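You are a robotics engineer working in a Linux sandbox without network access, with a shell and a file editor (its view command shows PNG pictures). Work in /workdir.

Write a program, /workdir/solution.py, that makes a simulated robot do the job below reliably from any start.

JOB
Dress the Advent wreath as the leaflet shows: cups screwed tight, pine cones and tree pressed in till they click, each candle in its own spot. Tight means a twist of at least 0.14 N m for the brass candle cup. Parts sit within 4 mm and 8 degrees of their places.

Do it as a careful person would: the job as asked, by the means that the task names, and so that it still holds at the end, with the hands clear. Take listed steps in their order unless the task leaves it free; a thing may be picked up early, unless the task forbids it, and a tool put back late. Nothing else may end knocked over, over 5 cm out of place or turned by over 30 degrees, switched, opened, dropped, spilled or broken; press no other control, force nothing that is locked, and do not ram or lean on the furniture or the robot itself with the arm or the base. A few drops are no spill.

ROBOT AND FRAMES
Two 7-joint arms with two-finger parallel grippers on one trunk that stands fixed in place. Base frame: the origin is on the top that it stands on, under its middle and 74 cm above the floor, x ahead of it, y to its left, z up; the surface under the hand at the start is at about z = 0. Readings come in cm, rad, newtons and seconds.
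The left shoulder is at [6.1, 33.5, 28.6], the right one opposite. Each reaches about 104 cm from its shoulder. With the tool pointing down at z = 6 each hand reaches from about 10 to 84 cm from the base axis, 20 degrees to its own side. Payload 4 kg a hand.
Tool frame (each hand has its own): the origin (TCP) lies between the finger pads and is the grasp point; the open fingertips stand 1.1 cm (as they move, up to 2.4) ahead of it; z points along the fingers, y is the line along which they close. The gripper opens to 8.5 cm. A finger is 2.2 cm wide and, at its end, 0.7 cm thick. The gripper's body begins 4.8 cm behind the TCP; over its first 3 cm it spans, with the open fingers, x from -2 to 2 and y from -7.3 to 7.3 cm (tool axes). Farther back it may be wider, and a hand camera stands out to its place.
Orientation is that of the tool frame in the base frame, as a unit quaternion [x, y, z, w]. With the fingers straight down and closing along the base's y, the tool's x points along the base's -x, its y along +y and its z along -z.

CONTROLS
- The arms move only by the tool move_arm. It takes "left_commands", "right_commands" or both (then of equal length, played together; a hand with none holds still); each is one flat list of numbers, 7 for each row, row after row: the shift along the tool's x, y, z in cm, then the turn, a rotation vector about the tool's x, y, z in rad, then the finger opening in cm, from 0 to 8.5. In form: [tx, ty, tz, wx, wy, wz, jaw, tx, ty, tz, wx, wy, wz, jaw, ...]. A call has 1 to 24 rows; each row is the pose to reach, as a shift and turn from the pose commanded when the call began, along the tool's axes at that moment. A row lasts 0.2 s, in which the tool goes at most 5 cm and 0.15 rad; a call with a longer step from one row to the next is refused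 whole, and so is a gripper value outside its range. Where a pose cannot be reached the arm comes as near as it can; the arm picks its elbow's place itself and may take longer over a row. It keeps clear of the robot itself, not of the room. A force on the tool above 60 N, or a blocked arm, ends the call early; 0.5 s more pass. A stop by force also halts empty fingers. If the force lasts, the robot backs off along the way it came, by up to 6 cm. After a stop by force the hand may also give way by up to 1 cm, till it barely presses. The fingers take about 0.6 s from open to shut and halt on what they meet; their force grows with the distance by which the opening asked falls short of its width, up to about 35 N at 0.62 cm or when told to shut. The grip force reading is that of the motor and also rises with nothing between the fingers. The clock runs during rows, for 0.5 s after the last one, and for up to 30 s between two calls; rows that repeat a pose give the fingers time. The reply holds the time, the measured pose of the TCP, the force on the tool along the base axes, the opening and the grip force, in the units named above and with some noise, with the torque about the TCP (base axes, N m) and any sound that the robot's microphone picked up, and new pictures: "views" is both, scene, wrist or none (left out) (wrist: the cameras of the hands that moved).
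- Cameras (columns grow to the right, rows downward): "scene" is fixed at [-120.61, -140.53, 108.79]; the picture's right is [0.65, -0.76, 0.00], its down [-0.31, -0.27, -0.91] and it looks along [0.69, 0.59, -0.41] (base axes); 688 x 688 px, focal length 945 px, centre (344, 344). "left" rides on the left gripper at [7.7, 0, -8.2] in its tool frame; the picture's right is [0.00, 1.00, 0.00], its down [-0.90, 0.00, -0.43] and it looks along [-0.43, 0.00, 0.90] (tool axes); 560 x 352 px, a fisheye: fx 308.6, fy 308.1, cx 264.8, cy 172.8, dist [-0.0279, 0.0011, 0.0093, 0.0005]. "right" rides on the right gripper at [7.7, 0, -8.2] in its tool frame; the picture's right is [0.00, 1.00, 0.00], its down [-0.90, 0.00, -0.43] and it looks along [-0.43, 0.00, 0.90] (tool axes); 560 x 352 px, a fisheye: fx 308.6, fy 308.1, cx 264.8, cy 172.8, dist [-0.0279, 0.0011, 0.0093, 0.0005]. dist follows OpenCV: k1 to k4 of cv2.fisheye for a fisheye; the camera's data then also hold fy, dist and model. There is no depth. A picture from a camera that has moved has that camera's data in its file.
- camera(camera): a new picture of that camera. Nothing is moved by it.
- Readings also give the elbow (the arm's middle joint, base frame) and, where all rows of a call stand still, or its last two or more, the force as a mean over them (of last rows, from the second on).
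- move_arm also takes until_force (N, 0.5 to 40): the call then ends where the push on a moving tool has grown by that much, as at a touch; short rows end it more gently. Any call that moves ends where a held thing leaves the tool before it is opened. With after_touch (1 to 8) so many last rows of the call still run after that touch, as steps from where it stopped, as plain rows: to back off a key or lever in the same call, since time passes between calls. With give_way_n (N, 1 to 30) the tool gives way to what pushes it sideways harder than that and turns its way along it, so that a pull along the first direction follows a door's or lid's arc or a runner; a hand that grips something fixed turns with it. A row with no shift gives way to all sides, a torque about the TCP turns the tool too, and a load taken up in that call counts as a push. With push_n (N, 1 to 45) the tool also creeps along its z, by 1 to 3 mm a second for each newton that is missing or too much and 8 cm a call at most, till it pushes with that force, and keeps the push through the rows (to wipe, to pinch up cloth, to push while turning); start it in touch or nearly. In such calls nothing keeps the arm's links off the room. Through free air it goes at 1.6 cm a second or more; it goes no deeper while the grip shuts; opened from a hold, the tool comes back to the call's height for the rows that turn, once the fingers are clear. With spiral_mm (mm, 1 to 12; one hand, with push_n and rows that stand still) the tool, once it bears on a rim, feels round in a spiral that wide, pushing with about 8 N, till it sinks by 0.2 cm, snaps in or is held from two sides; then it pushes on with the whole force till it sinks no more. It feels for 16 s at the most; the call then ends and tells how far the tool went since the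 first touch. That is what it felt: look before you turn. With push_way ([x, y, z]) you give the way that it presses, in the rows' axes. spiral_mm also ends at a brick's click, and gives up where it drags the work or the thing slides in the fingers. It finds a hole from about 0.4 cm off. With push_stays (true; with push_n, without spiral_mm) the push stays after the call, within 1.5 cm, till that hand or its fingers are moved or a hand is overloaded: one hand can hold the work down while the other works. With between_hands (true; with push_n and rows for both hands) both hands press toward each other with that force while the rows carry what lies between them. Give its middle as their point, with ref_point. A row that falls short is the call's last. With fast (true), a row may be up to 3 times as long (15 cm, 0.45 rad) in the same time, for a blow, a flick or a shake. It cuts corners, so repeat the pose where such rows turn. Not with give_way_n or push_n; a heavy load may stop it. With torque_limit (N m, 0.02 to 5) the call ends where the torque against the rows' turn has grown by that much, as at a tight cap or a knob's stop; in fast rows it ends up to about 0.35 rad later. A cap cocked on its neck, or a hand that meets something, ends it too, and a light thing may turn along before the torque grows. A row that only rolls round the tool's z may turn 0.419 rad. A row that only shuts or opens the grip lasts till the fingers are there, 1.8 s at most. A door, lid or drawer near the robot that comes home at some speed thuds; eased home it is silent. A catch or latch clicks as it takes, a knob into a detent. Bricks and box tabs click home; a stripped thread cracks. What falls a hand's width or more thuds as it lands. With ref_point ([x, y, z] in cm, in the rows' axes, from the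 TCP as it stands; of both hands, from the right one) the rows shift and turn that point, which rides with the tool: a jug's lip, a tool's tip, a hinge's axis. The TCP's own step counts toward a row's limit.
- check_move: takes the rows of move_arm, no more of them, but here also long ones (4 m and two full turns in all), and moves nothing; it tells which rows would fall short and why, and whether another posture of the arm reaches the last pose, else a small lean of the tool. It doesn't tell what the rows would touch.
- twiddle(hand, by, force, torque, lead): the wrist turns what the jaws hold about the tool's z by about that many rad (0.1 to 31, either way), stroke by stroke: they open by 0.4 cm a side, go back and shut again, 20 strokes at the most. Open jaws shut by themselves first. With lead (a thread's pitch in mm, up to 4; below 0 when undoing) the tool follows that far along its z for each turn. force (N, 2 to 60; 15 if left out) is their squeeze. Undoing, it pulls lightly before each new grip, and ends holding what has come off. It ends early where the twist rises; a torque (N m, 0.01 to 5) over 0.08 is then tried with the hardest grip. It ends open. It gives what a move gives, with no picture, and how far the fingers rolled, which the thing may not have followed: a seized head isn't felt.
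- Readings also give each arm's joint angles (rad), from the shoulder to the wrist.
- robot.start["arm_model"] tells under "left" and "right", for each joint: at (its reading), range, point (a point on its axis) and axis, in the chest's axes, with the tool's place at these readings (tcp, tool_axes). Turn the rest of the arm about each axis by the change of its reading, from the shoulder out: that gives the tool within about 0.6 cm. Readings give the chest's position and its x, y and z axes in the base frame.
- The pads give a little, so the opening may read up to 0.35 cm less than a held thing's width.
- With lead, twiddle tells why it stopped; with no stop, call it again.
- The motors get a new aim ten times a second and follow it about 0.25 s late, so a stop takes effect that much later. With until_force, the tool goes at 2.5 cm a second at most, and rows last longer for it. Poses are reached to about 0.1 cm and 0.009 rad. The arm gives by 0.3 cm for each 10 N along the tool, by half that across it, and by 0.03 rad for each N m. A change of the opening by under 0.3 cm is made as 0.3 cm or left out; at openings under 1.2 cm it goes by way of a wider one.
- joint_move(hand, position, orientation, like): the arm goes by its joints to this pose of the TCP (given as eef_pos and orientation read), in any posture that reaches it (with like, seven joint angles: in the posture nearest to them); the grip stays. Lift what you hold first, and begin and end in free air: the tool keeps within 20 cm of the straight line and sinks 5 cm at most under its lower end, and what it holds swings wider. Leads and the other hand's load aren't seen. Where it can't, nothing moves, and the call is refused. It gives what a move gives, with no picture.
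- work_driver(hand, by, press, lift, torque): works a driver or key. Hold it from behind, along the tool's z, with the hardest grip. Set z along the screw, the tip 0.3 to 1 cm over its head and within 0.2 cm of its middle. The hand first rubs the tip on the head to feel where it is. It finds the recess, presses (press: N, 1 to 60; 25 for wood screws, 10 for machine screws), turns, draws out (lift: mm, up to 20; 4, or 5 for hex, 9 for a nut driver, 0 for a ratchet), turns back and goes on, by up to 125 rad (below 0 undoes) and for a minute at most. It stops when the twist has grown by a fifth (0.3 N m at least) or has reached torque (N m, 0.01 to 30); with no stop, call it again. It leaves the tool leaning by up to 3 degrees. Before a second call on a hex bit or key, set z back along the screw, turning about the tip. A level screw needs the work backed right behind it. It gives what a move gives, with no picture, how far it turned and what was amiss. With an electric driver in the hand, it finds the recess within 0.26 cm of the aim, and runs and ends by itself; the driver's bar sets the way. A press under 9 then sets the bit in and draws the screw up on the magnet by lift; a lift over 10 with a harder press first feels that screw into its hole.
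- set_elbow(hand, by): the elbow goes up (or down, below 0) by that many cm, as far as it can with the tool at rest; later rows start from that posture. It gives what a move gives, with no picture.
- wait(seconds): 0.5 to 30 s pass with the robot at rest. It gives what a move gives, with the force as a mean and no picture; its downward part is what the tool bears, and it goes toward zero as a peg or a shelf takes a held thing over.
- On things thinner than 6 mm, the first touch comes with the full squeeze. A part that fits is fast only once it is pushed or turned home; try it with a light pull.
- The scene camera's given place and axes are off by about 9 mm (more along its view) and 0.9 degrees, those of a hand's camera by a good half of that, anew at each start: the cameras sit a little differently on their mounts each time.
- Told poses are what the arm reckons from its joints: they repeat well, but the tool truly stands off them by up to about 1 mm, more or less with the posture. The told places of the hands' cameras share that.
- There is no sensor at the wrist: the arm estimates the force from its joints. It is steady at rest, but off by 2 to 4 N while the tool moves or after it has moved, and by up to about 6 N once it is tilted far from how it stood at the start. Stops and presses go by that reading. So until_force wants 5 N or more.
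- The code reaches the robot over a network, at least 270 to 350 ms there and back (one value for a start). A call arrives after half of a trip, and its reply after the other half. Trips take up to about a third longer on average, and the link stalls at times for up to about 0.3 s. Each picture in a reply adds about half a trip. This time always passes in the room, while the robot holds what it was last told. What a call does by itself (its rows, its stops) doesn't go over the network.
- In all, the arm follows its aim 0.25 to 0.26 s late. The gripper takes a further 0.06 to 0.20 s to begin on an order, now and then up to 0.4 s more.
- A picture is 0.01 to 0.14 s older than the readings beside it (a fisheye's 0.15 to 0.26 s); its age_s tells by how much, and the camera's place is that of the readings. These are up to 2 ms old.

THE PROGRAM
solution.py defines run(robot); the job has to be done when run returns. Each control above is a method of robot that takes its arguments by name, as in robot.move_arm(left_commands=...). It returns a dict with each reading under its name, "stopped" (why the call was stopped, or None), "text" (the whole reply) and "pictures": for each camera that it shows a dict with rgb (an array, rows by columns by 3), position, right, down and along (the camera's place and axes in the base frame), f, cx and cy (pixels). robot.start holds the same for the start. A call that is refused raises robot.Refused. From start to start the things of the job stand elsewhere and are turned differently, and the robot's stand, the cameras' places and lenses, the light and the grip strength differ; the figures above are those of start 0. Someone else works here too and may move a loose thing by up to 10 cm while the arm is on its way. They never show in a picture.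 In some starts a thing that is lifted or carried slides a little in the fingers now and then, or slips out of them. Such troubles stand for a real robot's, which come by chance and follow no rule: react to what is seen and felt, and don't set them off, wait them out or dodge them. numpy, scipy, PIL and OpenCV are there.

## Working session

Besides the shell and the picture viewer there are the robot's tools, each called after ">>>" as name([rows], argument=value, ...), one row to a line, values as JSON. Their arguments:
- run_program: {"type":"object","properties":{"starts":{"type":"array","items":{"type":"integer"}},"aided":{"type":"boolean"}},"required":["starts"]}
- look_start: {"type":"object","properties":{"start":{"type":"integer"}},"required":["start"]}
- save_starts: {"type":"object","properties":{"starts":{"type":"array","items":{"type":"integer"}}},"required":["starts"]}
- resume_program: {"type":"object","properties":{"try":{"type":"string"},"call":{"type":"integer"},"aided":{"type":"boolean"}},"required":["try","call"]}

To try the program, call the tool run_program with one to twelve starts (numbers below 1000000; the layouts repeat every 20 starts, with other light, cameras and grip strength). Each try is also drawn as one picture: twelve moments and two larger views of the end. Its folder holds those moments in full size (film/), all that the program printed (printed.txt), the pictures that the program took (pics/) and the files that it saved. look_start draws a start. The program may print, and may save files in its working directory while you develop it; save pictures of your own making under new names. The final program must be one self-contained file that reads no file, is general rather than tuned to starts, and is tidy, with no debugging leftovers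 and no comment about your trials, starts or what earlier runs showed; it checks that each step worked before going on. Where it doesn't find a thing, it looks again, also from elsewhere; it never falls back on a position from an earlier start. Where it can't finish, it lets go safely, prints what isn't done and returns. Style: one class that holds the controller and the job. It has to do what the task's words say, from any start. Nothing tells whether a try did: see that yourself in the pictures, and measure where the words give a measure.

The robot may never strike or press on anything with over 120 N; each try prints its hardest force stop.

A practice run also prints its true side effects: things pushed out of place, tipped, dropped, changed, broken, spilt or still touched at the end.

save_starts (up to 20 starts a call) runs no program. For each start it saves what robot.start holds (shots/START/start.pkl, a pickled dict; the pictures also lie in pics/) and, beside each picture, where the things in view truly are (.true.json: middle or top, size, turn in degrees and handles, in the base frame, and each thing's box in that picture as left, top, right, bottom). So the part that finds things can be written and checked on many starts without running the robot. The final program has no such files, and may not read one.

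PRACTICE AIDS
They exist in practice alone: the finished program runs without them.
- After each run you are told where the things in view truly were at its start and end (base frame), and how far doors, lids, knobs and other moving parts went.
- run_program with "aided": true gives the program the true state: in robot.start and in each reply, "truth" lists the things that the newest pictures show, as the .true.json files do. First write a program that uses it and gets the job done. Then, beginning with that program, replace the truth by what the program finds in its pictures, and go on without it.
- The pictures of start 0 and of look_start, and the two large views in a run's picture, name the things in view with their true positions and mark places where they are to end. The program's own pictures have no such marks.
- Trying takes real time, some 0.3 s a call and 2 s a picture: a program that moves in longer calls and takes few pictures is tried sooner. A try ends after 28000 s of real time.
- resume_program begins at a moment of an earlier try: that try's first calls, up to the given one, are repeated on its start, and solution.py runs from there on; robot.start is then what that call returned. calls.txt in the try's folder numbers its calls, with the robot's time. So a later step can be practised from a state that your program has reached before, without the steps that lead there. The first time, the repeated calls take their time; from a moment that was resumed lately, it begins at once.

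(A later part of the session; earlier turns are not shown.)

```bash
cd /workdir && sed -n 420,900p dev/core.py
```

```text
        for q in self.arc(hand, self.pose(hand), pose, .45)[1:]:
            stopped = self.swing(hand, q)
            self.check_grip(hand)
            if stopped:
                return stopped
        return None

    # ---------------------------------------------------------------- room for the hand

    def spot(self, angle, z, wreath=None):
        x, y, bow = self.wreath if wreath is None else wreath
        return np.array([x, y, z]) + (0 if angle is None else RING * heading(bow + np.radians(angle)))

    def posts(self):
        return np.vstack([surface([(2.4, 1.1), (3.6, 1.1), (4.5, .3)], self.spot(angle, 0))
                          for kind, angle in STEPS if kind == "cup"])

    def bow(self):
        box = np.mgrid[12:15.1:1, -3.5:3.6:1, 2.4:5.5:1].reshape(3, -1).T
        return self.spot(None, 0) + Rotation.from_rotvec(self.wreath[2] * UP).apply(box)

    def obstacles(self, but=None):
        """Points on all that stands in the way."""
        points = [self.fixtures, self.surroundings]
        if self.wreath is not None:
            points += [surface(FIR, self.spot(None, 0), UP, .9), self.bow(), self.posts()]
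        points += [surface(OUTLINE[part.kind], part.foot, part.axis) for part in self.parts
                   if all(part is not other for other in (but, *self.held.values()))]
        return np.vstack(points)

    def floor(self, points):
        """Height of the table, board or plate under each point."""
        height = np.zeros(points.shape[:-1])
        for board in self.boards:
            ahead, aside = seen_from(board, points)
            height[(np.abs(ahead) < 14.1) & (np.abs(aside) < 13.6)] = BOARD_TOP
        if self.wreath is not None:
            height[np.hypot(*seen_from(self.wreath, points)) < 13] = PLATE_TOP
        return height

    def room(self, frame, gap, obstacles, part=None):
        """Least distance of the hand, and of a part that it carries, from the obstacles; below 0 if on the floor."""
        (place, axes), boxes = frame, hand_boxes(gap)
        local = (obstacles - place) @ axes
        local = local[np.abs(local[:, :2]).max(axis=1) < 14]
        room = box_distance(local, boxes)
        corners = [(box[i, 0], side * box[1, 1], box[1, 2]) for box in boxes for i in (0, 1) for side in (-1, 1)]
        low = place + corners @ axes.T
        if part is not None:
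            foot, axis = part.in_hand
            tall, wide = np.max(OUTLINE[part.kind], axis=0)
            along = (local - foot) @ axis
            off = np.linalg.norm(local - foot - along[:, None] * axis, axis=1) - wide
            room = min(room, np.maximum(off, np.maximum(-along, along - tall)).min(initial=9.0))
            ends = place + np.array([foot, foot + tall * axis]) @ axes.T
            low = np.vstack([low, ends - wide * np.hypot(*(axes @ axis)[:2]) * UP])
        height = (low[:, 2] - self.floor(low)).min()
        return room if height > .1 else min(room, height - .1)

    def ease(self, hand, pose, gap, obstacles, rise):
        """How well a pose, and the way straight down to it, suit the hand; None if they do not."""
        way = [above(pose, height) for height in (0, rise / 3, rise)]
        if not all(self.reaches(hand, row) for row in way):
            return None
        room = 4.0
        for row in way:
            room = min(room, self.room(frame_of(row), gap, obstacles))
            if room < .1:
                return None
        spin = abs(self.posture(hand, pose)[6])
        return min(room, 1.2) + .1 * room - .12 * spin - 3 * max(spin - 2.5, 0)

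    def travel(self, hand, pose):
        """Up, across and down, as low as is safe."""
        start, obstacles = self.pose(hand), self.obstacles()
        gap = self.gap(hand) if self.held[hand] else max(self.jaw[hand], self.gap(hand))
        best = None
        for height in max(start[2], pose[2]) + np.arange(0, 26, 2.0):
            corners = [np.r_[start[:2], height, start[3:]], np.r_[pose[:2], height, pose[3:]]]
            room = min(self.room(self.frame_at(hand, q), gap, obstacles, self.held[hand]) for q in self.arc(hand, *corners, .04))
            score = min(room, 1.8) - 2 * (not self.reaches(hand, corners[1])) - (not self.reaches(hand, corners[0]))
            if best is None or score > best[0] + .05:
                best = score, corners
            if score >= 1.8:
                break
        self.log("travel", hand, pose, "height", best[1][0][2], "score", best[0])
        top, over = best[1]
        stopped = self.move(hand, top) or self.cross(hand, over) or self.move(hand, over, pose, step=3.0)
        self.check_grip(hand)
        if stopped or not self.arrived(hand, pose):
            raise RuntimeError(f"the {hand} hand did not get to its place")

    def mirrored(self, hand, pose):
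        return np.multiply(pose, (1, self.arm[hand].side, 1, self.arm[hand].side, 1))

    def straighten(self, hand):
        """Bring an elbow that has strayed back up, high in free air."""
        if np.abs(self.posture(hand, self.pose(hand)) - self.now[hand + "_joint angles"]).max() > .45:
            self.rise_to(hand, 28)
            place = self.pose(hand)[:3]
            pose = np.r_[place, self.bearing(hand, place), 0]
            self.log("straighten", np.array(self.now[hand + "_joint angles"]))
            self.swing(hand, self.posture(hand, pose if self.reaches(hand, pose) else self.mirrored(hand, SURVEY[0])))

    def park(self, hand):
        if not self.arrived(hand, self.mirrored(hand, PARK), 1.0):
            self.straighten(hand)
            self.travel(hand, self.mirrored(hand, PARK))

    def use(self, hand):
        """Get the other hand out of the way and this one ready."""
        self.park(HANDS[hand == "left"])
        self.straighten(hand)

    # ---------------------------------------------------------------- cameras

    def look(self, hand):
        picture = self.robot.camera(camera=hand)["pictures"][hand]
        u, _, v = np.linalg.svd(np.stack([picture[name] for name in ("right", "down", "along")], axis=1))
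        if self.held[hand]:
            self.follow_held(hand)
        return SimpleNamespace(hand=hand, rgb=cv2.GaussianBlur(picture["rgb"], (0, 0), .7), axes=u @ v,
                               place=np.array(picture["position"]), focal=np.array([picture["f"], picture["fy"]]),
                               centre=np.array([picture["cx"], picture["cy"]]), dist=np.array(picture["dist"]),
                               tool=self.measured(hand), gap=self.gap(hand), shares=None)

    def eye(self, view):
        """The camera's true place and axes."""
        mount = self.mount[view.hand]
        return view.place + view.axes @ mount[:3], view.axes @ cv2.Rodrigues(mount[3:])[0]

    def project(self, view, points):
        place, axes = self.eye(view)
        local = (points - place) @ axes
        off = np.hypot(local[..., 0], local[..., 1]) + 1e-9
        angle = np.arctan2(off, local[..., 2])
        bent = angle * np.polyval([*view.dist[::-1], 1], np.minimum(angle, 1.3) ** 2)
        return view.centre + view.focal * local[..., :2] * (bent / off)[..., None]

    def at_height(self, view, pixels, z):
        """Where the rays of these pixels meet a level plane."""
        place, axes = self.eye(view)
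        flat = (pixels - view.centre) / view.focal
        bent = angle = np.linalg.norm(flat, axis=-1, keepdims=True) + 1e-9
        for _ in range(5):
            angle = bent / np.polyval([*view.dist[::-1], 1], angle ** 2)
        rays = np.concatenate([flat / bent * np.sin(angle), np.cos(angle)], axis=-1) @ axes.T
        return place + rays * (z - place[2]) / np.minimum(rays[..., 2:], -1e-3)

    def looking_at(self, point, yaw, distance, slant):
        """The pose whose camera looks at a point from that far, slanted from straight above."""
        tilt = slant - .445
        return np.r_[point + distance * leaning(yaw, slant) - tool_axes(yaw, tilt) @ (7.7, 0, -8.2), yaw, tilt]

    def hidden(self, view, part=None):
        """Mask of the pixels that the fingers cover, and the parts in front of this one."""
        mask, eye = np.zeros(view.rgb.shape[:2], np.uint8), self.eye(view)[0]
        place, axes = view.tool
        for (low, high), side in product(hand_boxes(view.gap + .2)[:6], (-1, 1)):
            points = np.array(list(product(*np.linspace(low, high, 4).T))) * (1, side, 1)
            paint(mask, [self.project(view, place + points @ axes.T)] * 2)
        for other in self.parts if part else ():
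            nearer = np.linalg.norm(middle_of(other) - eye) < np.linalg.norm(middle_of(part) - eye)
            if nearer and np.linalg.norm(middle_of(other) - middle_of(part)) > 1.5:
                paint(mask, self.project(view, rings(other)))
        return mask

    # ---------------------------------------------------------------- colours and outlines

    def shares(self, view, rgb):
        """How likely pixels are to show each of the COLOURS."""
        tints = tint(rgb) - self.table[view.hand]
        light, glare = tints[..., 0], np.clip((rgb.max(axis=-1, keepdims=True) - np.float32(243)) / 200, 0, 1)
        odds = []
        for dimmest, dim, bright, spread in COLOURS.values():
            share = np.clip((light - dim[0]) / (bright[0] - dim[0]), 0, 1)[..., None]
            off = tints[..., 1:] - np.float32(dim[1:]) - share * np.float32(np.subtract(bright, dim)[1:])
            misfit = (off ** 2 / (np.float32(spread) ** 2 + glare ** 2)).sum(axis=-1)
            misfit += ((light - np.clip(light, dimmest, bright[0])) / .1) ** 2
            odds.append((1 + misfit / 6) ** -4 / np.sqrt(np.prod(spread) * (bright[0] - dimmest)))
        return dict(zip(COLOURS, odds / (sum(odds) + .1)))

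    def votes(self, views, points, against_table=False):
        """For each colour, the share of the views in which each point has it."""
        total, count = 0, .3
        for view in views:
            if view.shares is None:
                half = cv2.resize(view.rgb, None, fx=.5, fy=.5, interpolation=cv2.INTER_AREA)
                view.shares = np.float32(np.dstack(list(self.shares(view, half).values())))
            pixels = self.project(view, points)
            seen = (sample(self.hidden(view), pixels, 1) == 0) & (np.linalg.norm(points - view.place, axis=-1) < 75)
            if against_table:
                seen &= self.in_the_open(view.place + (points - view.place) / (1 - points[..., 2:] / view.place[2]))
            total, count = total + seen[..., None] * sample(view.shares, pixels / 2 - .25), count + seen
        return dict(zip(COLOURS, np.moveaxis(total / count[..., None], -1, 0)))

    def contour(self, view, part):
        """Pixels along the outline that a part should have, their outward normals, and its points there."""
        points = rings(part)
        pixels = self.project(view, points)
        corner = pixels.min(axis=(0, 1)) - 2
        size = pixels.max(axis=(0, 1)) + 2 - corner
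        zoom = 300 / size.max()
        mask = paint(np.zeros(np.ceil(zoom * size[::-1]).astype(int), np.uint8), zoom * (pixels - corner))
        edge = max(cv2.findContours(mask, cv2.RETR_EXTERNAL, cv2.CHAIN_APPROX_NONE)[0], key=len)[:, 0]
        edge = ndimage.gaussian_filter1d(edge.astype(float), 2.5, axis=0, mode="wrap") / zoom + corner
        along = (np.roll(edge, -2, axis=0) - np.roll(edge, 2, axis=0))[::10]
        normals = along[:, ::-1] * (-1, 1) / (np.linalg.norm(along, axis=1, keepdims=True) + 1e-9)
        nearest = cKDTree(pixels.reshape(-1, 2)).query(edge[::10])[1]
        keep = nearest >= (points.shape[1] if part.sunk and part.kind in CANDLES else 0)
        return edge[::10][keep], normals[keep], points.reshape(-1, 3)[nearest[keep]]

    def edges(self, view, part, hidden, within):
        """For points on a part's outline, how far out the picture's edge lies and how sure that is."""
        pixels, normals, points = self.contour(view, part)
        free = (sample(hidden, pixels + 2 * normals, 1) == 0) & (sample(hidden, pixels - 2 * normals, 1) == 0)
        if not free.any():
            return None
        pixels, normals, points = pixels[free], normals[free], points[free]
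        scale = view.focal[0] / np.linalg.norm(points.mean(axis=0) - view.place)
        sigma = max(within * scale, .8)
        step = max(.5, sigma / 5)
        reach = int(2.5 * sigma / step) + 8
        offsets = step * np.arange(-reach, reach + 1)
        lines = pixels[:, None] + offsets[:, None] * normals[:, None]
        rgb = sample(view.rgb, lines).astype(np.float32)
        shares = self.shares(view, rgb)
        like = shares[part.kind] + .6 * shares.get(MISTAKEN_FOR.get(part.kind), 0)
        bare = (points - part.foot) @ part.axis < PEGGED.get(part.kind, -1)
        like[bare] = 1 - shares["table"][bare]
        like = ndimage.uniform_filter1d(like, 5, axis=1)
        change = (rgb[:, 9:-5] - rgb[:, 5:-9]) / (rgb.mean(axis=(1, 2), keepdims=True) + 30)
        contrast = np.sqrt(.25 * change.mean(axis=2) ** 2 + 2 * (np.diff(change, axis=2) ** 2).sum(axis=2))
        edge = contrast * (.05 + like[:, 2:-12]) * (1 - .75 * like[:, 12:-2]) * (sample(hidden, lines[:, 7:-7], 1) == 0)
        odds = (edge / (edge.max(axis=1, keepdims=True) + .02)) ** 3 * np.exp(-.5 * (offsets[7:-7] / sigma) ** 2)
        return SimpleNamespace(view=view, points=points, normals=normals, scale=scale, sure=odds.max(axis=1),
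                               off=odds @ offsets[7:-7] / (odds.sum(axis=1) + 1e-9))

    def fit(self, parts, views, freedom, pivot, within):
        """Move parts as one body till their outlines lie on the pictures' edges.

        Freedom lists the likely twists about the pivot. Gives how well the outlines agree, and the twist made.
        """
        pairs = [(view, part, self.hidden(view, part)) for view in views for part in parts
                 if (np.abs(self.project(view, middle_of(part)) - view.centre) < view.centre + 50).all()]
        freedom, total, sure = np.array(freedom, float), np.zeros(len(freedom)), np.zeros(1)
        for within in np.geomspace(within, .06, 7):
            found = [edge for edge in (self.edges(*pair, within) for pair in pairs) if edge]
            if not found:
                return 0.0, total @ freedom
            slopes = np.hstack([self.slopes(edge, freedom, pivot) for edge in found])
            sure, off = np.hstack([edge.sure for edge in found]), np.hstack([edge.off for edge in found])
            weighted = slopes * np.hstack([.3 * edge.sure / (1 + (.05 * edge.scale) ** 2) for edge in found])
            step = np.linalg.solve(weighted @ slopes.T + np.eye(len(freedom)), 1.3 * weighted @ off - total)
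            total += step
            shift, turn = (step @ freedom)[:3], Rotation.from_rotvec((step @ freedom)[3:])
            for part in parts:
                part.foot, part.axis = pivot + shift + turn.apply(part.foot - pivot), turn.apply(part.axis)
            pivot = pivot + shift
        return sure.sum() / (len(sure) + 10), total @ freedom

    def slopes(self, edge, twists, pivot):
        """How many pixels each twist moves each point of an outline outward."""
        moved = edge.points + .01 * (twists[:, None, :3] + np.cross(twists[:, None, 3:], edge.points - pivot))
        return 100 * ((self.project(edge.view, moved) - self.project(edge.view, edge.points)) * edge.normals).sum(axis=2)

    # ---------------------------------------------------------------- finding the wreath

    def holes(self, view, height):
        """Pixels of the round dark dots with light wood all round them, as big as peg holes at that height."""
        grey = view.rgb[..., 0].astype(np.float32)
        wood = cv2.morphologyEx(grey, cv2.MORPH_CLOSE, cv2.getStructuringElement(cv2.MORPH_ELLIPSE, (33, 33)))
        _, _, boxes, middles = cv2.connectedComponentsWithStats((grey < .55 * wood).astype(np.uint8))
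        found = []
        for area, middle in zip(boxes[1:, cv2.CC_STAT_AREA], middles[1:]):
            if not 8 <= area <= 900:
                continue
            point = self.at_height(view, middle, height)
            rim, ring = (self.project(view, point + r * circle(UP, 24)).astype(np.float32) for r in (.4, .72))
            around = sample(grey, ring)
            if not .45 < area / (cv2.contourArea(rim) + 1e-6) < 1.6 or around.min() < max(.72 * np.median(around), 60):
                continue
            inside = cv2.fillPoly(np.zeros(grey.shape, np.uint8), [np.round(ring).astype(np.int32)], 1) > 0
            dark = np.clip((.8 - grey[inside] / np.median(around)) / .35, 0, 1)
            if dark.sum() > .6 * area:
                found.append(dark @ np.argwhere(inside)[:, ::-1] / dark.sum())
        return np.reshape(found, (-1, 2))

    def hole_matches(self, views, within):
        """The wreath's holes as seen: each a view, a place on the wreath and a pixel."""
        matches = []
        for view in views:
            pixels = self.holes(view, PLATE_TOP)
            points = self.at_height(view, pixels, PLATE_TOP)
            for angle in (None, 0, 90, 180, 270):
                off = np.linalg.norm(points - self.spot(angle, PLATE_TOP), axis=1)
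                if off.min(initial=99) < within:
                    matches.append((view, angle, pixels[off.argmin()]))
        return matches

    def hole_misses(self, matches, wreath):
        return np.ravel([self.project(view, self.spot(angle, PLATE_TOP, wreath)) - pixel for view, angle, pixel in matches])

    def set_wreath(self, wreath):
        self.wreath = wreath
        for part in self.parts:
            if part.step:
                part.foot, part.axis = self.spot(part.step[1], HOME[part.kind]), UP

    def find_wreath(self, views):
        """Roughly, as a ring of fir round a wooden plate with a red bow at its rim."""
        def stencils(ahead, aside):
            out = np.hypot(ahead, aside)
            return np.abs(out - 12) < 1.4, np.abs(out - 12) < 1.4, out < 9.5, (np.abs(ahead - 14) < 1.3) & (np.abs(aside) < 3.5)

        votes = self.votes(views, GRID + 3.5 * UP)
        layers = votes["fir"], votes["fir"], 1 - votes["fir"] - votes["table"], votes["red"] + votes["pink"]
        wreath, score = best_match(layers, stencils, range(0, 360, 5))
        self.log("find_wreath", wreath, score)
        if score < .5:
            raise RuntimeError("the wreath is not to be seen")
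        self.set_wreath(wreath)

    def calibrate(self, hand):
        """Fit the camera's mount, and the wreath's place, to the holes as seen from several sides."""
        self.use(hand)
        middle, views = self.spot(None, 0), []
        for turn, height in ((-2.0, 24), (-1.3, 13), (0, 13), (1.3, 13), (2.0, 24)):
            yaw = self.bearing(hand, middle) + turn
            self.travel(hand, np.r_[middle - heading(yaw) + height * UP, yaw, 0])
            views.append(self.look(hand))
        matches = self.hole_matches(views, 2.5)
        if len(matches) < 10:
            raise RuntimeError("the wreath's holes are not to be seen")

        def misses(x):
            self.mount[hand] = x[:6]
            return np.r_[self.hole_misses(matches, x[6:]), x[:3] / 2, x[3:6] / .04]

        fit = least_squares(misses, np.r_[self.mount[hand], self.wreath], loss="soft_l1", f_scale=.5, x_scale="jac")
        self.log("calibrate", hand, len(matches), fit.x, "rms", np.std(fit.fun))
        if np.median(np.abs(fit.fun)) > .8:
            self.mount[hand] = np.zeros(6)
            raise RuntimeError("the views of the wreath's holes do not agree")
        self.mount[hand], self.wreath = fit.x[:6], fit.x[6:]
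        self.calibrated.add(hand)

    def track_wreath(self, views, within):
        """Correct the wreath's place by its holes and the parts fixed on it; tells whether they were seen."""
        fixed = [part for part in self.parts if part.step and part.kind not in CANDLES]
        freedom = TWISTS[[0, 1, 5]] * np.c_[[within, within, within / 10]]
        score, twist = self.fit(fixed, views, freedom, self.spot(None, 0), within)
        self.set_wreath(self.wreath + twist[[0, 1, 5]] * (score > .3))
        matches, before = self.hole_matches(views, .5 + within), self.wreath
        if score <= .3 and len(matches) < 2:
            self.log("wreath unseen", len(matches), score)
            return False
        stiffness = np.array([1, 1, 8]) * (8 if score > .3 else .3)
        fit = least_squares(lambda x: np.r_[self.hole_misses(matches, x), (x - before) * stiffness], before, loss="soft_l1")
        self.set_wreath(fit.x)
        self.log("wreath", len(matches), "score", score, "twist", twist[[0, 1, 5]], "holes", fit.x - before, self.wreath)
        return True

    # ---------------------------------------------------------------- finding the rest

    def find_surroundings(self, views):
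        """The table's edges, the leaflet that leans on it, and the two boards."""
        def leaflet(ahead, aside):
            wide, end = np.abs(aside) < 20.5, np.abs(np.abs(aside) - 23) < 1.6
            return wide & (np.abs(ahead - 1.5) < 1.5), wide & (np.abs(ahead + 1.5) < 1.5), end & (np.abs(ahead - 1) < 2)

        def board(ahead, aside):
            out = np.maximum(np.abs(ahead), np.abs(aside))
            return np.abs(out - 12) < 1.5, np.abs(out - 15.5) < 1.5, out < 13

        votes = self.votes(views, GRID)
        table, paper = votes["table"], votes["tree"] + votes["cream"]
        xs, ys = GRID[(table > .5).sum(axis=1) > 12, 0, 0], GRID[0, (table > .5).sum(axis=0) > 12, 1]
        self.bounds = far, right, left = xs.max() + 2, ys.min() - 2, ys.max() + 2
        self.leaflet, score = best_match((paper, 1 - paper, table), leaflet, range(-40, 41, 2))
        x, y, yaw = self.leaflet
        sheet = [(x, y, 0) + aside * heading(yaw + np.pi / 2) + up * leaning(yaw, .5)
                 for aside in np.arange(-21, 21.1, 1.5) for up in np.arange(0, 30.1, 1.5)]
        walls = [np.mgrid[far:far + 1, right:left:2.5, 2:45:2.5], np.mgrid[0:far:2.5, left:left + 1, 2:45:2.5],
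                 np.mgrid[0:far:2.5, right:right + 1, 2:20:2.5]]
        self.surroundings = np.vstack([sheet, *(wall.reshape(3, -1).T for wall in walls)])
        self.log("leaflet", self.leaflet, score, "bounds", self.bounds)
        votes = self.votes(views, GRID + BOARD_TOP * UP)
        wood, allowed = votes["board"] + .5 * votes["plate"], np.abs(GRID[..., 1] - (left + right) / 2) < (left - right) / 2
        self.boards = []
        for _ in range(2):
            for other in (self.wreath, *self.boards):
                allowed &= np.hypot(*seen_from(other, GRID)) > 22
            place, score = best_match((wood, 1 - wood, wood), board, range(-45, 46, 3), allowed)
            self.log("board", place, score)
            if score > .5:
                self.boards.append(place)

    def find_sockets(self, views):
        """The empty peg holes in the boards."""
        holes = np.vstack([self.at_height(view, self.holes(view, BOARD_TOP), BOARD_TOP) for view in views])
        holes = holes[self.floor(holes) == BOARD_TOP]
        same = np.linalg.norm(holes[:, None] - holes, axis=2) < .6
        self.sockets = [np.median(holes[row], axis=0) for i, row in enumerate(same) if row.sum() > 1 and row.argmax() == i]
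        self.log("sockets", *self.sockets)

    def in_the_open(self, points):
        """Which points lie over the table, and not behind the leaflet or the arms' posts."""
        (far, right, left), (x, y, z) = self.bounds, np.moveaxis(points, -1, 0)
        ahead, aside = seen_from(self.leaflet, points)
        behind = (ahead > .55 * z) & (np.abs(aside) < 22 + .5 * np.maximum(ahead, 0))
        for arm in self.arm.values():
            behind |= np.hypot(np.maximum(x - arm.shoulder[0], 0), y - arm.shoulder[1]) < 6.5
        return (x > 2) & (x < far - 2) & (y > right + 2) & (y < left - 2) & ~behind

    def standing(self, kind, point, views, within):
        """The best fit of a part that stands upright near a point, on what is under it or in a hole."""
        floor, fits = self.floor(point[None])[0], []
        for sunk in {SOCKET[kind] if floor else 0, SOCKET[kind] if kind in PEGGED else 0}:
            part = new_part(kind, np.r_[point[:2], floor - sunk], UP, sunk)
            part.score = self.fit([part], views, TWISTS[:2], part.foot, within)[0]
            fits.append(part)
        return max(fits, key=lambda part: part.score)

    def fit_freely(self, part, views, within):
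        freedom = np.vstack([TWISTS[:3], np.c_[np.zeros((2, 3)), .4 * across(part.axis)]])
        part.score = self.fit([part], views, freedom, middle_of(part), within)[0]
        return part

    def any_way_up(self, kind, point, views, guesses=()):
        """The best fit of a part with its middle near a point, taken as standing where that fits about as well."""
        half = OUTLINE[kind][-1][0] / 2
        axes = [UP, -UP] + [leaning(yaw, lean) for yaw in np.radians(range(0, 360, 45)) for lean in (.8, 1.7)]
        axes = [axis for axis in axes if kind == "cup" or axis[2] > -.8]
        fits = sorted((self.fit_freely(new_part(kind, point - half * axis, axis), views, 1.2) for axis in axes),
                      key=lambda part: -part.score)[:2]
        fits += [new_part(kind, part.foot + 2 * half * part.axis, -part.axis) for part in fits if part.axis[2] < .8]
        best = max((self.fit_freely(part, views, .6) for part in (*fits, *guesses)), key=lambda part: part.score)
        upright = self.standing(kind, middle_of(best), views, .7)
        self.log("  any_way_up", kind, best.foot, best.axis, best.score, "upright", upright.score)
        return upright if upright.score + .06 * (abs(best.axis[2]) > .9) > best.score else best

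    def best_views(self, views, point, count):
        clear = [view for view in views if not sample(self.hidden(view), self.project(view, point + 1.5 * circle(UP, 4)), 1).any()]
        return sorted(clear, key=lambda view: np.linalg.norm(view.place - point))[:count]

    def seeds(self, volume, points, count):
        """The middles of the strongest blobs of votes."""
        volume, seeds = ndimage.gaussian_filter(volume, .6), []
        while len(seeds) < count and volume.max() > .3:
            peak = np.unravel_index(volume.argmax(), volume.shape)
            distance = np.linalg.norm(points[..., :2] - points[peak][:2], axis=-1)
            labels = ndimage.label((volume > .75 * volume[peak]) & (distance < 8), np.ones((3, 3, 3)))[0]
            blob = labels == labels[peak]
            seeds.append(np.average(points[blob], axis=0, weights=volume[blob] ** 4))
            volume[:, ndimage.binary_dilation(blob.any(axis=0), iterations=2)] = 0
        return seeds

    def missing(self, kind):
        return sum(step[0] == kind for step in STEPS) - sum(part.kind == kind for part in self.parts)

    def admit(self, candidates, least):
        """Take on the best candidates that are still wanted and overlap no other part."""
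        def core(part):
            return part.foot + np.linspace(1, OUTLINE[part.kind][-1][0] - 1, 8)[:, None] * part.axis

        for part in sorted(candidates, key=lambda part: -part.score):
            apart = all(cKDTree(core(other)).query(core(part))[0].min() > 1.4 for other in self.parts)
            if part.score > least and self.missing(part.kind) and apart and self.in_the_open(middle_of(part)):
                self.parts.append(part)

    def find_parts(self, views):
        """The loose parts: first those upright in their boards, then the others in any pose."""
        points = GRID + np.arange(1, 9, 1.3)[:, None, None, None] * UP
        votes = self.votes(views, points, against_table=True)

        def away_from(things, distance):
            return cKDTree(np.vstack(things)).query(points, distance_upper_bound=distance)[0] > distance

        def seeds(kind, spare):
            known = [surface(OUTLINE[part.kind], part.foot, part.axis) for part in self.parts]
```

```bash
cd /workdir && sed -n 900,1250p dev/core.py
```

```text
            known = [surface(OUTLINE[part.kind], part.foot, part.axis) for part in self.parts]
            volume = votes[kind] * free * away_from([self.fixtures, *known], 1.6)
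            if kind in ("red", "pink", "cup"):
                volume *= away_from([self.posts() if kind == "cup" else self.bow()], 1.2)
            return [(seed, self.best_views(views, seed, 5)) for seed in self.seeds(volume, points, self.missing(kind) + spare)]

        free = self.in_the_open(points) & (points[..., 2] > self.floor(points) + .3)
        self.admit([self.standing(kind, seed, near, 1.0) for kind in OUTLINE if self.missing(kind)
                    for seed, near in seeds(kind, 2) if self.floor(seed[None])[0] == BOARD_TOP], .45)
        for part in self.parts:
            part.examined = True
        self.admit([self.any_way_up(kind, seed, near) for kind in OUTLINE if self.missing(kind)
                    for seed, near in seeds(kind, 2)], .25)
        self.log("parts", *(f"\n      {p.kind} {p.foot} {p.axis} {p.score:.2f} {p.examined}" for p in self.parts if not p.step))

    def survey(self, count):
        """Look the table over with both hands, each time from somewhat different places."""
        views, vary = [], (0, 1, -1)[count % 3]
        for hand in HANDS:
            self.use(hand)
            self.rise_to(hand, 30)
            self.stay(hand, jaw=8.5)
            for pose in self.mirrored(hand, np.add(SURVEY, (vary, -2 * abs(vary), 0, .35 * vary, 0))):
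                if self.cross(hand, pose) or not self.arrived(hand, pose, 3.0):
                    raise RuntimeError(f"the {hand} hand was held up while it looked round")
                views.append(self.look(hand))
            self.table[hand] = table_tint(views[-len(SURVEY):])
        self.find_wreath(views)
        for hand in reversed(HANDS):
            if hand not in self.calibrated:
                self.calibrate(hand)
        self.track_wreath(views, .8)
        self.find_surroundings(views)
        self.find_sockets(views)
        self.parts = [part for part in self.parts if part.step]
        self.parts = [part for part in self.parts
                      if part.kind not in CANDLES or self.stands_home(part, self.best_views(views, middle_of(part), 5))]
        self.find_parts(views)

    def examine(self, part):
        """Look at a part closely from three sides; gives it as it is seen there."""
        middle, obstacles = middle_of(part), self.obstacles()
        for hand, distance in product(sorted(HANDS, key=lambda hand: -self.arm[hand].side * (middle[1] - 5)), (25, 31, 37)):
            poses = [self.looking_at(middle, self.bearing(hand, middle) + turn, distance, .35) for turn in np.arange(-2, 2.1, .25)]
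            poses = [pose for pose in poses if (self.ease(hand, pose, 7, obstacles, 3) or 0) > .9]
            if len(poses) > 1 and poses[-1][3] - poses[0][3] > 1.4:
                break
        else:
            raise RuntimeError(f"the {part.kind} lies where it cannot be seen closely")
        self.use(hand)
        self.jaw[hand], views = 7.0, []
        for pose in (poses[0], poses[len(poses) // 2], poses[-1]):
            self.travel(hand, pose)
            views.append(self.look(hand))
        self.parts = [other for other in self.parts if other is not part]
        best = self.any_way_up(part.kind, middle, views, [part])
        self.log("examined", part.kind, best.foot, best.axis, best.score)
        if best.score < .23:
            raise RuntimeError(f"the {part.kind} is not where it seemed to be")
        best.examined = True
        self.parts.append(best)
        return best

    def locate(self, hand, part, within):
        """Correct a part's place if it is seen well; tells whether it is still there."""
        seen = new_part(part.kind, part.foot, part.axis, part.sunk)
        score, twist = self.fit([seen], [self.look(hand)], TWISTS[:2], part.foot, within)
        self.log("locate", part.kind, score, twist[:2])
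        near = np.linalg.norm(twist) < 2.5 * within
        if near and score > .24:
            part.foot = seen.foot
        return near and score > .11

    # ---------------------------------------------------------------- planning a grasp

    def holding_pose(self, in_hand, foot, yaw, lean=0.0):
        """The pose in which a held part has its foot at a place and leans toward yaw by so much."""
        own_foot, axis = in_hand
        tilt = wrap(lean - np.arctan2(axis[0], -axis[2]))
        return np.r_[foot - tool_axes(yaw, tilt) @ own_foot, yaw, tilt]

    def best_seating(self, hand, in_hand, gap, goals, obstacles):
        """Of goals, each a foot, a yaw and a lean, the one that suits the hand best: its merit and the goal."""
        rated = []
        for goal in goals:
            pose = self.holding_pose(in_hand, *goal)
            ease = self.ease(hand, pose, gap + .6, obstacles, 5) if abs(pose[4]) < 1.25 else None
            if ease is not None:
                rated.append((ease - tilt_cost(pose[4]), goal))
        return max(rated, key=lambda pair: pair[0], default=None)

    def upright_at(self, foot):
        return [(foot, yaw, 0) for yaw in np.radians(range(0, 360, 15))]

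    def grasps(self, part, hands, square):
        """The pinches that hold a part, cheapest first. In a square one the fingers close across its axis."""
        (heights, most), toward = GRIPS[part.kind], np.arctan2(part.axis[1], part.axis[0])
        lean, turned = round(lean_of(part), 3), Rotation.from_rotvec(toward * UP).as_matrix()
        yaws = np.radians(range(0, 360, 180 if square and abs(part.axis[2]) < .99 else 15))
        tilts = np.radians(np.arange(-67.5, 68, 7.5) if square else range(-30, 31, 15))
        options = [(tilt_cost(tilt) + .7 * heights.index(height) + most - past
                    + max(0, np.linalg.norm((part.foot - self.arm[hand].shoulder)[:2]) - 48) / 8, hand, height, past, tilt)
                   for hand, height, past, tilt in product(hands, heights, np.arange(most, -.1, -.3), tilts)]
        for (cost, hand, height, past, tilt), yaw in product(sorted(options), yaws):
            held = pinch(part.kind, lean, height, past, yaw, tilt)
            if held and held[2] < (2 if square else 4):
                yield SimpleNamespace(cost=cost, hand=hand, height=height, width=held[1], risk=held[2],
                                      offset=np.r_[turned @ held[0], toward + yaw, tilt])

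    def grasp_pose(self, part, grasp):
        return np.r_[part.foot, 0, 0] + grasp.offset

    def repeats(self, pose):
        """How many grasps at about this pose have been tried."""
        off = self.tried_poses - pose
        return np.exp(-(off[:, :3] ** 2).sum(axis=1) - (np.sin(off[:, 3]) / .3) ** 2 - (off[:, 4] / .2) ** 2).sum()

    def plan_grasp(self, part, obstacles, goals=None, hands=HANDS, seatings=None):
        """The best grasp with which a part can be taken up, and brought to one of the goals if any are given."""
        seatings, best = {} if seatings is None else seatings, None
        for grasp in self.grasps(part, hands, square=bool(goals)):
            if best and 3.2 - grasp.cost < best.merit:
                break
            if best and 3.2 - grasp.cost - grasp.risk < best.merit:
                continue
            pose = self.grasp_pose(part, grasp)
            for grasp.spare in (1.8, 1.0):
                ease = self.ease(grasp.hand, pose, grasp.width + grasp.spare, obstacles, 6)
                if ease is not None:
                    break
            if ease is None or self.room(frame_of(pose), grasp.width, obstacles) < 0:
                continue
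            axes = tool_axes(*pose[3:])
            in_hand = (part.foot - pose[:3]) @ axes, part.axis @ axes
            key = (grasp.hand, *np.round(np.ravel(in_hand), 1))
            if key not in seatings:
                seatings[key] = self.best_seating(grasp.hand, in_hand, grasp.width, goals, obstacles) if goals else (1.6, None)
            if seatings[key]:
                grasp.merit = ease + seatings[key][0] + grasp.spare - 1.8 - grasp.cost - grasp.risk - self.repeats(pose)
                if not best or grasp.merit > best.merit:
                    best, grasp.goal = grasp, seatings[key][1]
        return best

    def seat_goals(self, part, angle):
        """The part upright in its seat. One that is pressed in from the top need not be held all the way down."""
        return self.upright_at(self.spot(angle, (ENTERED if part.kind in PEGGED and lean_of(part) > .3 else HOME)[part.kind]))

    def free_spots(self, obstacles):
        """Flat places well apart, with room all round them and at a handy distance from a shoulder."""
        points = GRID[self.in_the_open(GRID[..., None, :] + 9 * circle(UP, 8)).all(axis=2)]
        points[:, 2] = self.floor(points)
        level = (self.floor(points[:, None] + 6.5 * circle(UP, 12)) == points[:, 2:]).all(axis=1)
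        room = cKDTree(obstacles[:, :2]).query(points[:, :2])[0]
        reach = np.min([np.linalg.norm((points - arm.shoulder)[:, :2], axis=1) for arm in self.arm.values()], axis=0)
        merit = np.minimum(room, 11) - np.abs(reach - 42) / 4 - points[:, 2] / 2 - 20 * (~level | (points[:, 2] == PLATE_TOP))
        spots = []
        while len(spots) < 2 or len(spots) < 6 and merit.max() > 2:
            spots.append(points[merit.argmax()])
            merit[np.linalg.norm(points - spots[-1], axis=1) < 8] = -99
        return spots

    def plan_stopover(self, part, angle, obstacles):
        """The best grasp that brings a part to rest in a board's hole or on a free spot, better posed for its seat."""
        sockets = [goal for socket in self.sockets for goal in self.upright_at(socket - SOCKET[part.kind] * UP)]
        grasp = part.kind in PEGGED and sockets and self.plan_grasp(part, obstacles, sockets)
        plans, spots, seatings = [], self.free_spots(obstacles), {}
        if grasp:
            grasp.merit += 2
            plans.append(grasp)
        for lean in RESTS[part.kind]:
            if any(plan.merit > -1 for plan in plans):
                break
            rated = []
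            for spot, yaw in product(spots, np.radians(range(0, 360, 30))):
                there = new_part(part.kind, resting_foot(part.kind, leaning(yaw, lean), spot), leaning(yaw, lean))
                onward = lean and self.plan_grasp(there, obstacles, self.seat_goals(there, angle), seatings=seatings)
                if onward or lean < lean_of(part) - .3:
                    rated.append((onward.merit if onward else -3 * bool(lean), there.foot, yaw))
            best = max((merit for merit, _, _ in rated), default=0)
            goals = [goal for merit, foot, yaw in rated if merit > best - 1
                     for goal in ((foot, yaw, lean), (foot, yaw + np.pi, -lean))]
            grasp = goals and self.plan_grasp(part, obstacles, goals)
            self.log("stopovers", lean, len(goals), best, grasp and grasp.merit)
            if grasp:
                grasp.merit = min(grasp.merit, best)
                plans.append(grasp)
        return max(plans, key=lambda grasp: grasp.merit, default=None)

    # ---------------------------------------------------------------- handling

    def follow_held(self, hand):
        part, (place, axes) = self.held[hand], self.measured(hand)
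        part.foot, part.axis = place + axes @ part.in_hand[0], axes @ part.in_hand[1]
        return part.foot

    def forget(self, hand):
        self.parts = [part for part in self.parts if part is not self.held[hand]]
        self.held[hand] = None

    def check_grip(self, hand):
        if self.held[hand] and self.gap(hand) < .5 or "left the tool" in (self.now["stopped"] or ""):
            self.log("LOST", self.held[hand] and self.held[hand].kind)
            self.forget(hand)
            raise RuntimeError(f"a part slipped out of the {hand} hand")

    def check_held(self, view):
        """See whether the held part has slid or turned in the fingers."""
        part, (place, axes) = self.held[view.hand], view.tool
        freedom = [np.r_[.4 * UP, 0, 0, 0], np.r_[.1 * np.cross(axes[:, 1], UP), 0, 0, 0], np.r_[.04 * axes[:, 1], 0, 0, 0],
                   np.r_[0, 0, 0, .05 * axes[:, 1]], np.r_[0, 0, 0, .03 * np.cross(axes[:, 1], UP)]]
        before = part.foot
        score = self.fit([part], [view], freedom, part.foot + part.grasp.height * part.axis, .35)[0]
        self.log("held", part.kind, score, (part.foot - before) @ axes, part.axis @ axes)
        if score > .25 and np.linalg.norm(part.foot - before) > .28:
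            part.in_hand = (part.foot - place) @ axes, part.axis @ axes
        self.follow_held(view.hand)

    def close_on(self, part, grasp):
        """Go down round a part, looking on the way, and shut the fingers on it."""
        hand, width = grasp.hand, grasp.width
        self.jaw[hand] = width + grasp.spare
        self.travel(hand, above(self.grasp_pose(part, grasp), 6))
        if not self.locate(hand, part, .5):
            raise RuntimeError(f"the {part.kind} is no longer in its place")
        pose = self.grasp_pose(part, grasp)
        if self.move(hand, np.r_[pose[:2], self.pose(hand)[2], pose[3:]], pose, step=.5, until_force=10):
            raise RuntimeError(f"the hand met something on its way to the {part.kind}")
        self.locate(hand, part, .25)
        pose = self.grasp_pose(part, grasp)
        self.settle(hand, pose)
        self.stay(hand, jaw=0)
        self.log("gripped", self.gap(hand), "at", pose)
        if not width - .7 < self.gap(hand) < width + .6:
            self.stay(hand, jaw=max(width, self.gap(hand)) + 1.5)
            raise RuntimeError(f"the fingers did not close on the {part.kind} as they should")
        place, axes = self.measured(hand)
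        part.grasp, part.origin = grasp, self.pose(hand)
        squared = (1, abs(part.axis @ axes[:, 1]) > .15, 1)
        part.in_hand = (part.foot - place) @ axes * squared, part.axis @ axes * squared
        self.held[hand] = part

    def pick(self, part, grasp):
        """Take a part up, but not if its board comes with it."""
        self.log("plan", part.kind, part.foot, part.axis, {k: np.round(v, 2).tolist() if k not in ("hand", "goal") else v for k, v in vars(grasp).items()})
        hand = grasp.hand
        self.tried_poses = np.vstack([self.tried_poses, self.grasp_pose(part, grasp)])
        self.use(hand)
        self.close_on(part, grasp)
        sunk, part.sunk = part.sunk, 0
        self.shift(hand, 2.5 * UP, step=1.0)
        self.check_grip(hand)
        self.log("LIFT", part.kind, hand, sunk, self.now[hand + "_wrist_force"], self.now[hand + "_torque"])

    def release(self, hand):
        self.follow_held(hand)
        self.held[hand].examined = False
        self.held[hand] = None
        self.stay(hand, jaw=self.gap(hand) + .7)
        self.shift(hand, 6 * UP, step=2.0)

    def set_down(self, hand, pose):
        """Lower the held part to a pose till it bears, and let it go."""
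        self.travel(hand, above(pose, 4))
        self.move(hand, above(pose, -.8), step=.3, until_force=6)
        self.check_grip(hand)
        if self.pose(hand)[2] > pose[2] + 1.0 and abs(pose[4]) < .3:
            self.press(hand, 10, 2, spiral_mm=4)
        self.release(hand)

    def touch_top(self, hand, point, obstacles):
        """Come down on a point with shut fingers; tells whether something was felt there."""
        tip = fingertip(0) * UP, -UP
        goals = [(point, yaw, lean) for yaw in np.radians(range(0, 360, 15)) for lean in (0, -.4, .4)]
        seating = self.best_seating(hand, tip, 0, goals, obstacles)
        if not seating:
            return False
        pose = self.holding_pose(tip, *seating[1])
        self.travel(hand, above(pose, 3))
        self.stay(hand, jaw=0)
        return bool(self.move(hand, above(pose, -.6), step=.2, until_force=6))

    def drag(self, part):
        """Shift a part that no grasp can get at, with shut fingers on top of it, to where there is more room."""
        obstacles = self.obstacles(but=part)
        points, near = surface(OUTLINE[part.kind], part.foot, part.axis, .4), cKDTree(obstacles)
        ways = [heading(yaw) for yaw in np.radians(range(0, 360, 20))]
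        room = [sum(np.minimum(near.query(points + far * way)[0], 1.5).mean() for far in (1, 2, 3)) for way in ways]
        way = ways[np.argmax(room + self.chance.normal(0, .1, len(ways)))]
        aim = middle_of(part) + self.chance.normal(0, .8) * part.axis
        top = points[np.argmax(points[:, 2] - .3 * np.linalg.norm(points - aim, axis=1))]
        hand = HANDS[int(top[1] < 0)]
        self.use(hand)
        self.log("drag", part.kind, top, way)
        if self.touch_top(hand, top, obstacles):
            self.shift(hand, -.15 * UP)
            self.shift(hand, 3.5 * way, step=.4, until_force=9)
        self.shift(hand, 5 * UP, step=2.0)
        part.examined = False

    def clear_away(self, part, grasp):
        """Lift a part out of an awkward place and lay it on a free spot, across the arm's line."""
        self.pick(part, grasp)
        hand, (own_foot, axis), tilt = grasp.hand, part.in_hand, grasp.offset[4]
        poses, obstacles = [], self.obstacles()
        for spot, turn in product(self.free_spots(obstacles), np.arange(-2.6, 2.7, .2)):
            bearing, far = self.bearing(hand, spot), np.linalg.norm(spot - middle_of(part))
            axes = tool_axes(bearing + turn, tilt)
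            pose = np.r_[resting_foot(part.kind, axes @ axis, spot) - axes @ own_foot, bearing + turn, tilt]
            ease = self.ease(hand, pose, grasp.width + .7, obstacles, 4)
            if ease is not None:
                poses.append((ease - abs(heading(bearing) @ axes @ axis) - abs(far - 15) / 20, pose))
        self.set_down(hand, max(poses, key=lambda pair: pair[0], default=(0, part.origin))[1])

    def turn_over(self, part, grasp):
        self.pick(part, grasp)
        foot, yaw, lean = grasp.goal
        if part.kind in PEGGED and not lean:
            self.insert(grasp.hand, lambda: (foot + SOCKET[part.kind] * UP, yaw))
            self.release(grasp.hand)
        else:
            self.set_down(grasp.hand, self.holding_pose(part.in_hand, foot, yaw, lean))

    def ways_on(self, part, angle):
        """What can be done with a loose part: each way a merit, an action, and the grasp that it needs."""
        obstacles = self.obstacles(but=part)
        direct = self.plan_grasp(part, obstacles, self.seat_goals(part, angle))
        ways = [(direct.merit, self.pick, direct)] if direct else []
        if direct and (direct.merit > -2 or lean_of(part) < .3):
            return ways
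        anyhow = self.plan_grasp(part, obstacles)
        stopover = (direct or anyhow) and self.plan_stopover(part, angle, obstacles)
        if anyhow:
            ways.append((min(anyhow.merit, 0) - 5, self.clear_away, anyhow))
        if stopover:
            ways.append((stopover.merit - 1.5, self.turn_over, stopover))
        return ways + [(-8, self.drag)]

    def fetch(self, kind, angle):
        """Take up a part of this kind so that it can go into its seat; gives the hand that holds it."""
        for _ in range(7):
            loose = [part for part in self.parts if part.kind == kind and not part.step]
            if not loose:
                raise RuntimeError(f"no loose {kind} is to be seen")
            part = min(loose, key=lambda part: (part.axis[2] > .99, np.linalg.norm(part.foot[:2] - self.wreath[:2])))
            if not part.examined:
                part = self.examine(part)
            ways = self.ways_on(part, angle)
            self.log("ways", *(f"{way[1].__name__} {way[0]:.1f}" for way in ways))
            _, action, *grasp = max(ways, key=lambda way: way[0] - self.tried_ways[kind, angle, way[1]])
            self.tried_ways[kind, angle, action] += 1
            action(part, *grasp)
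```

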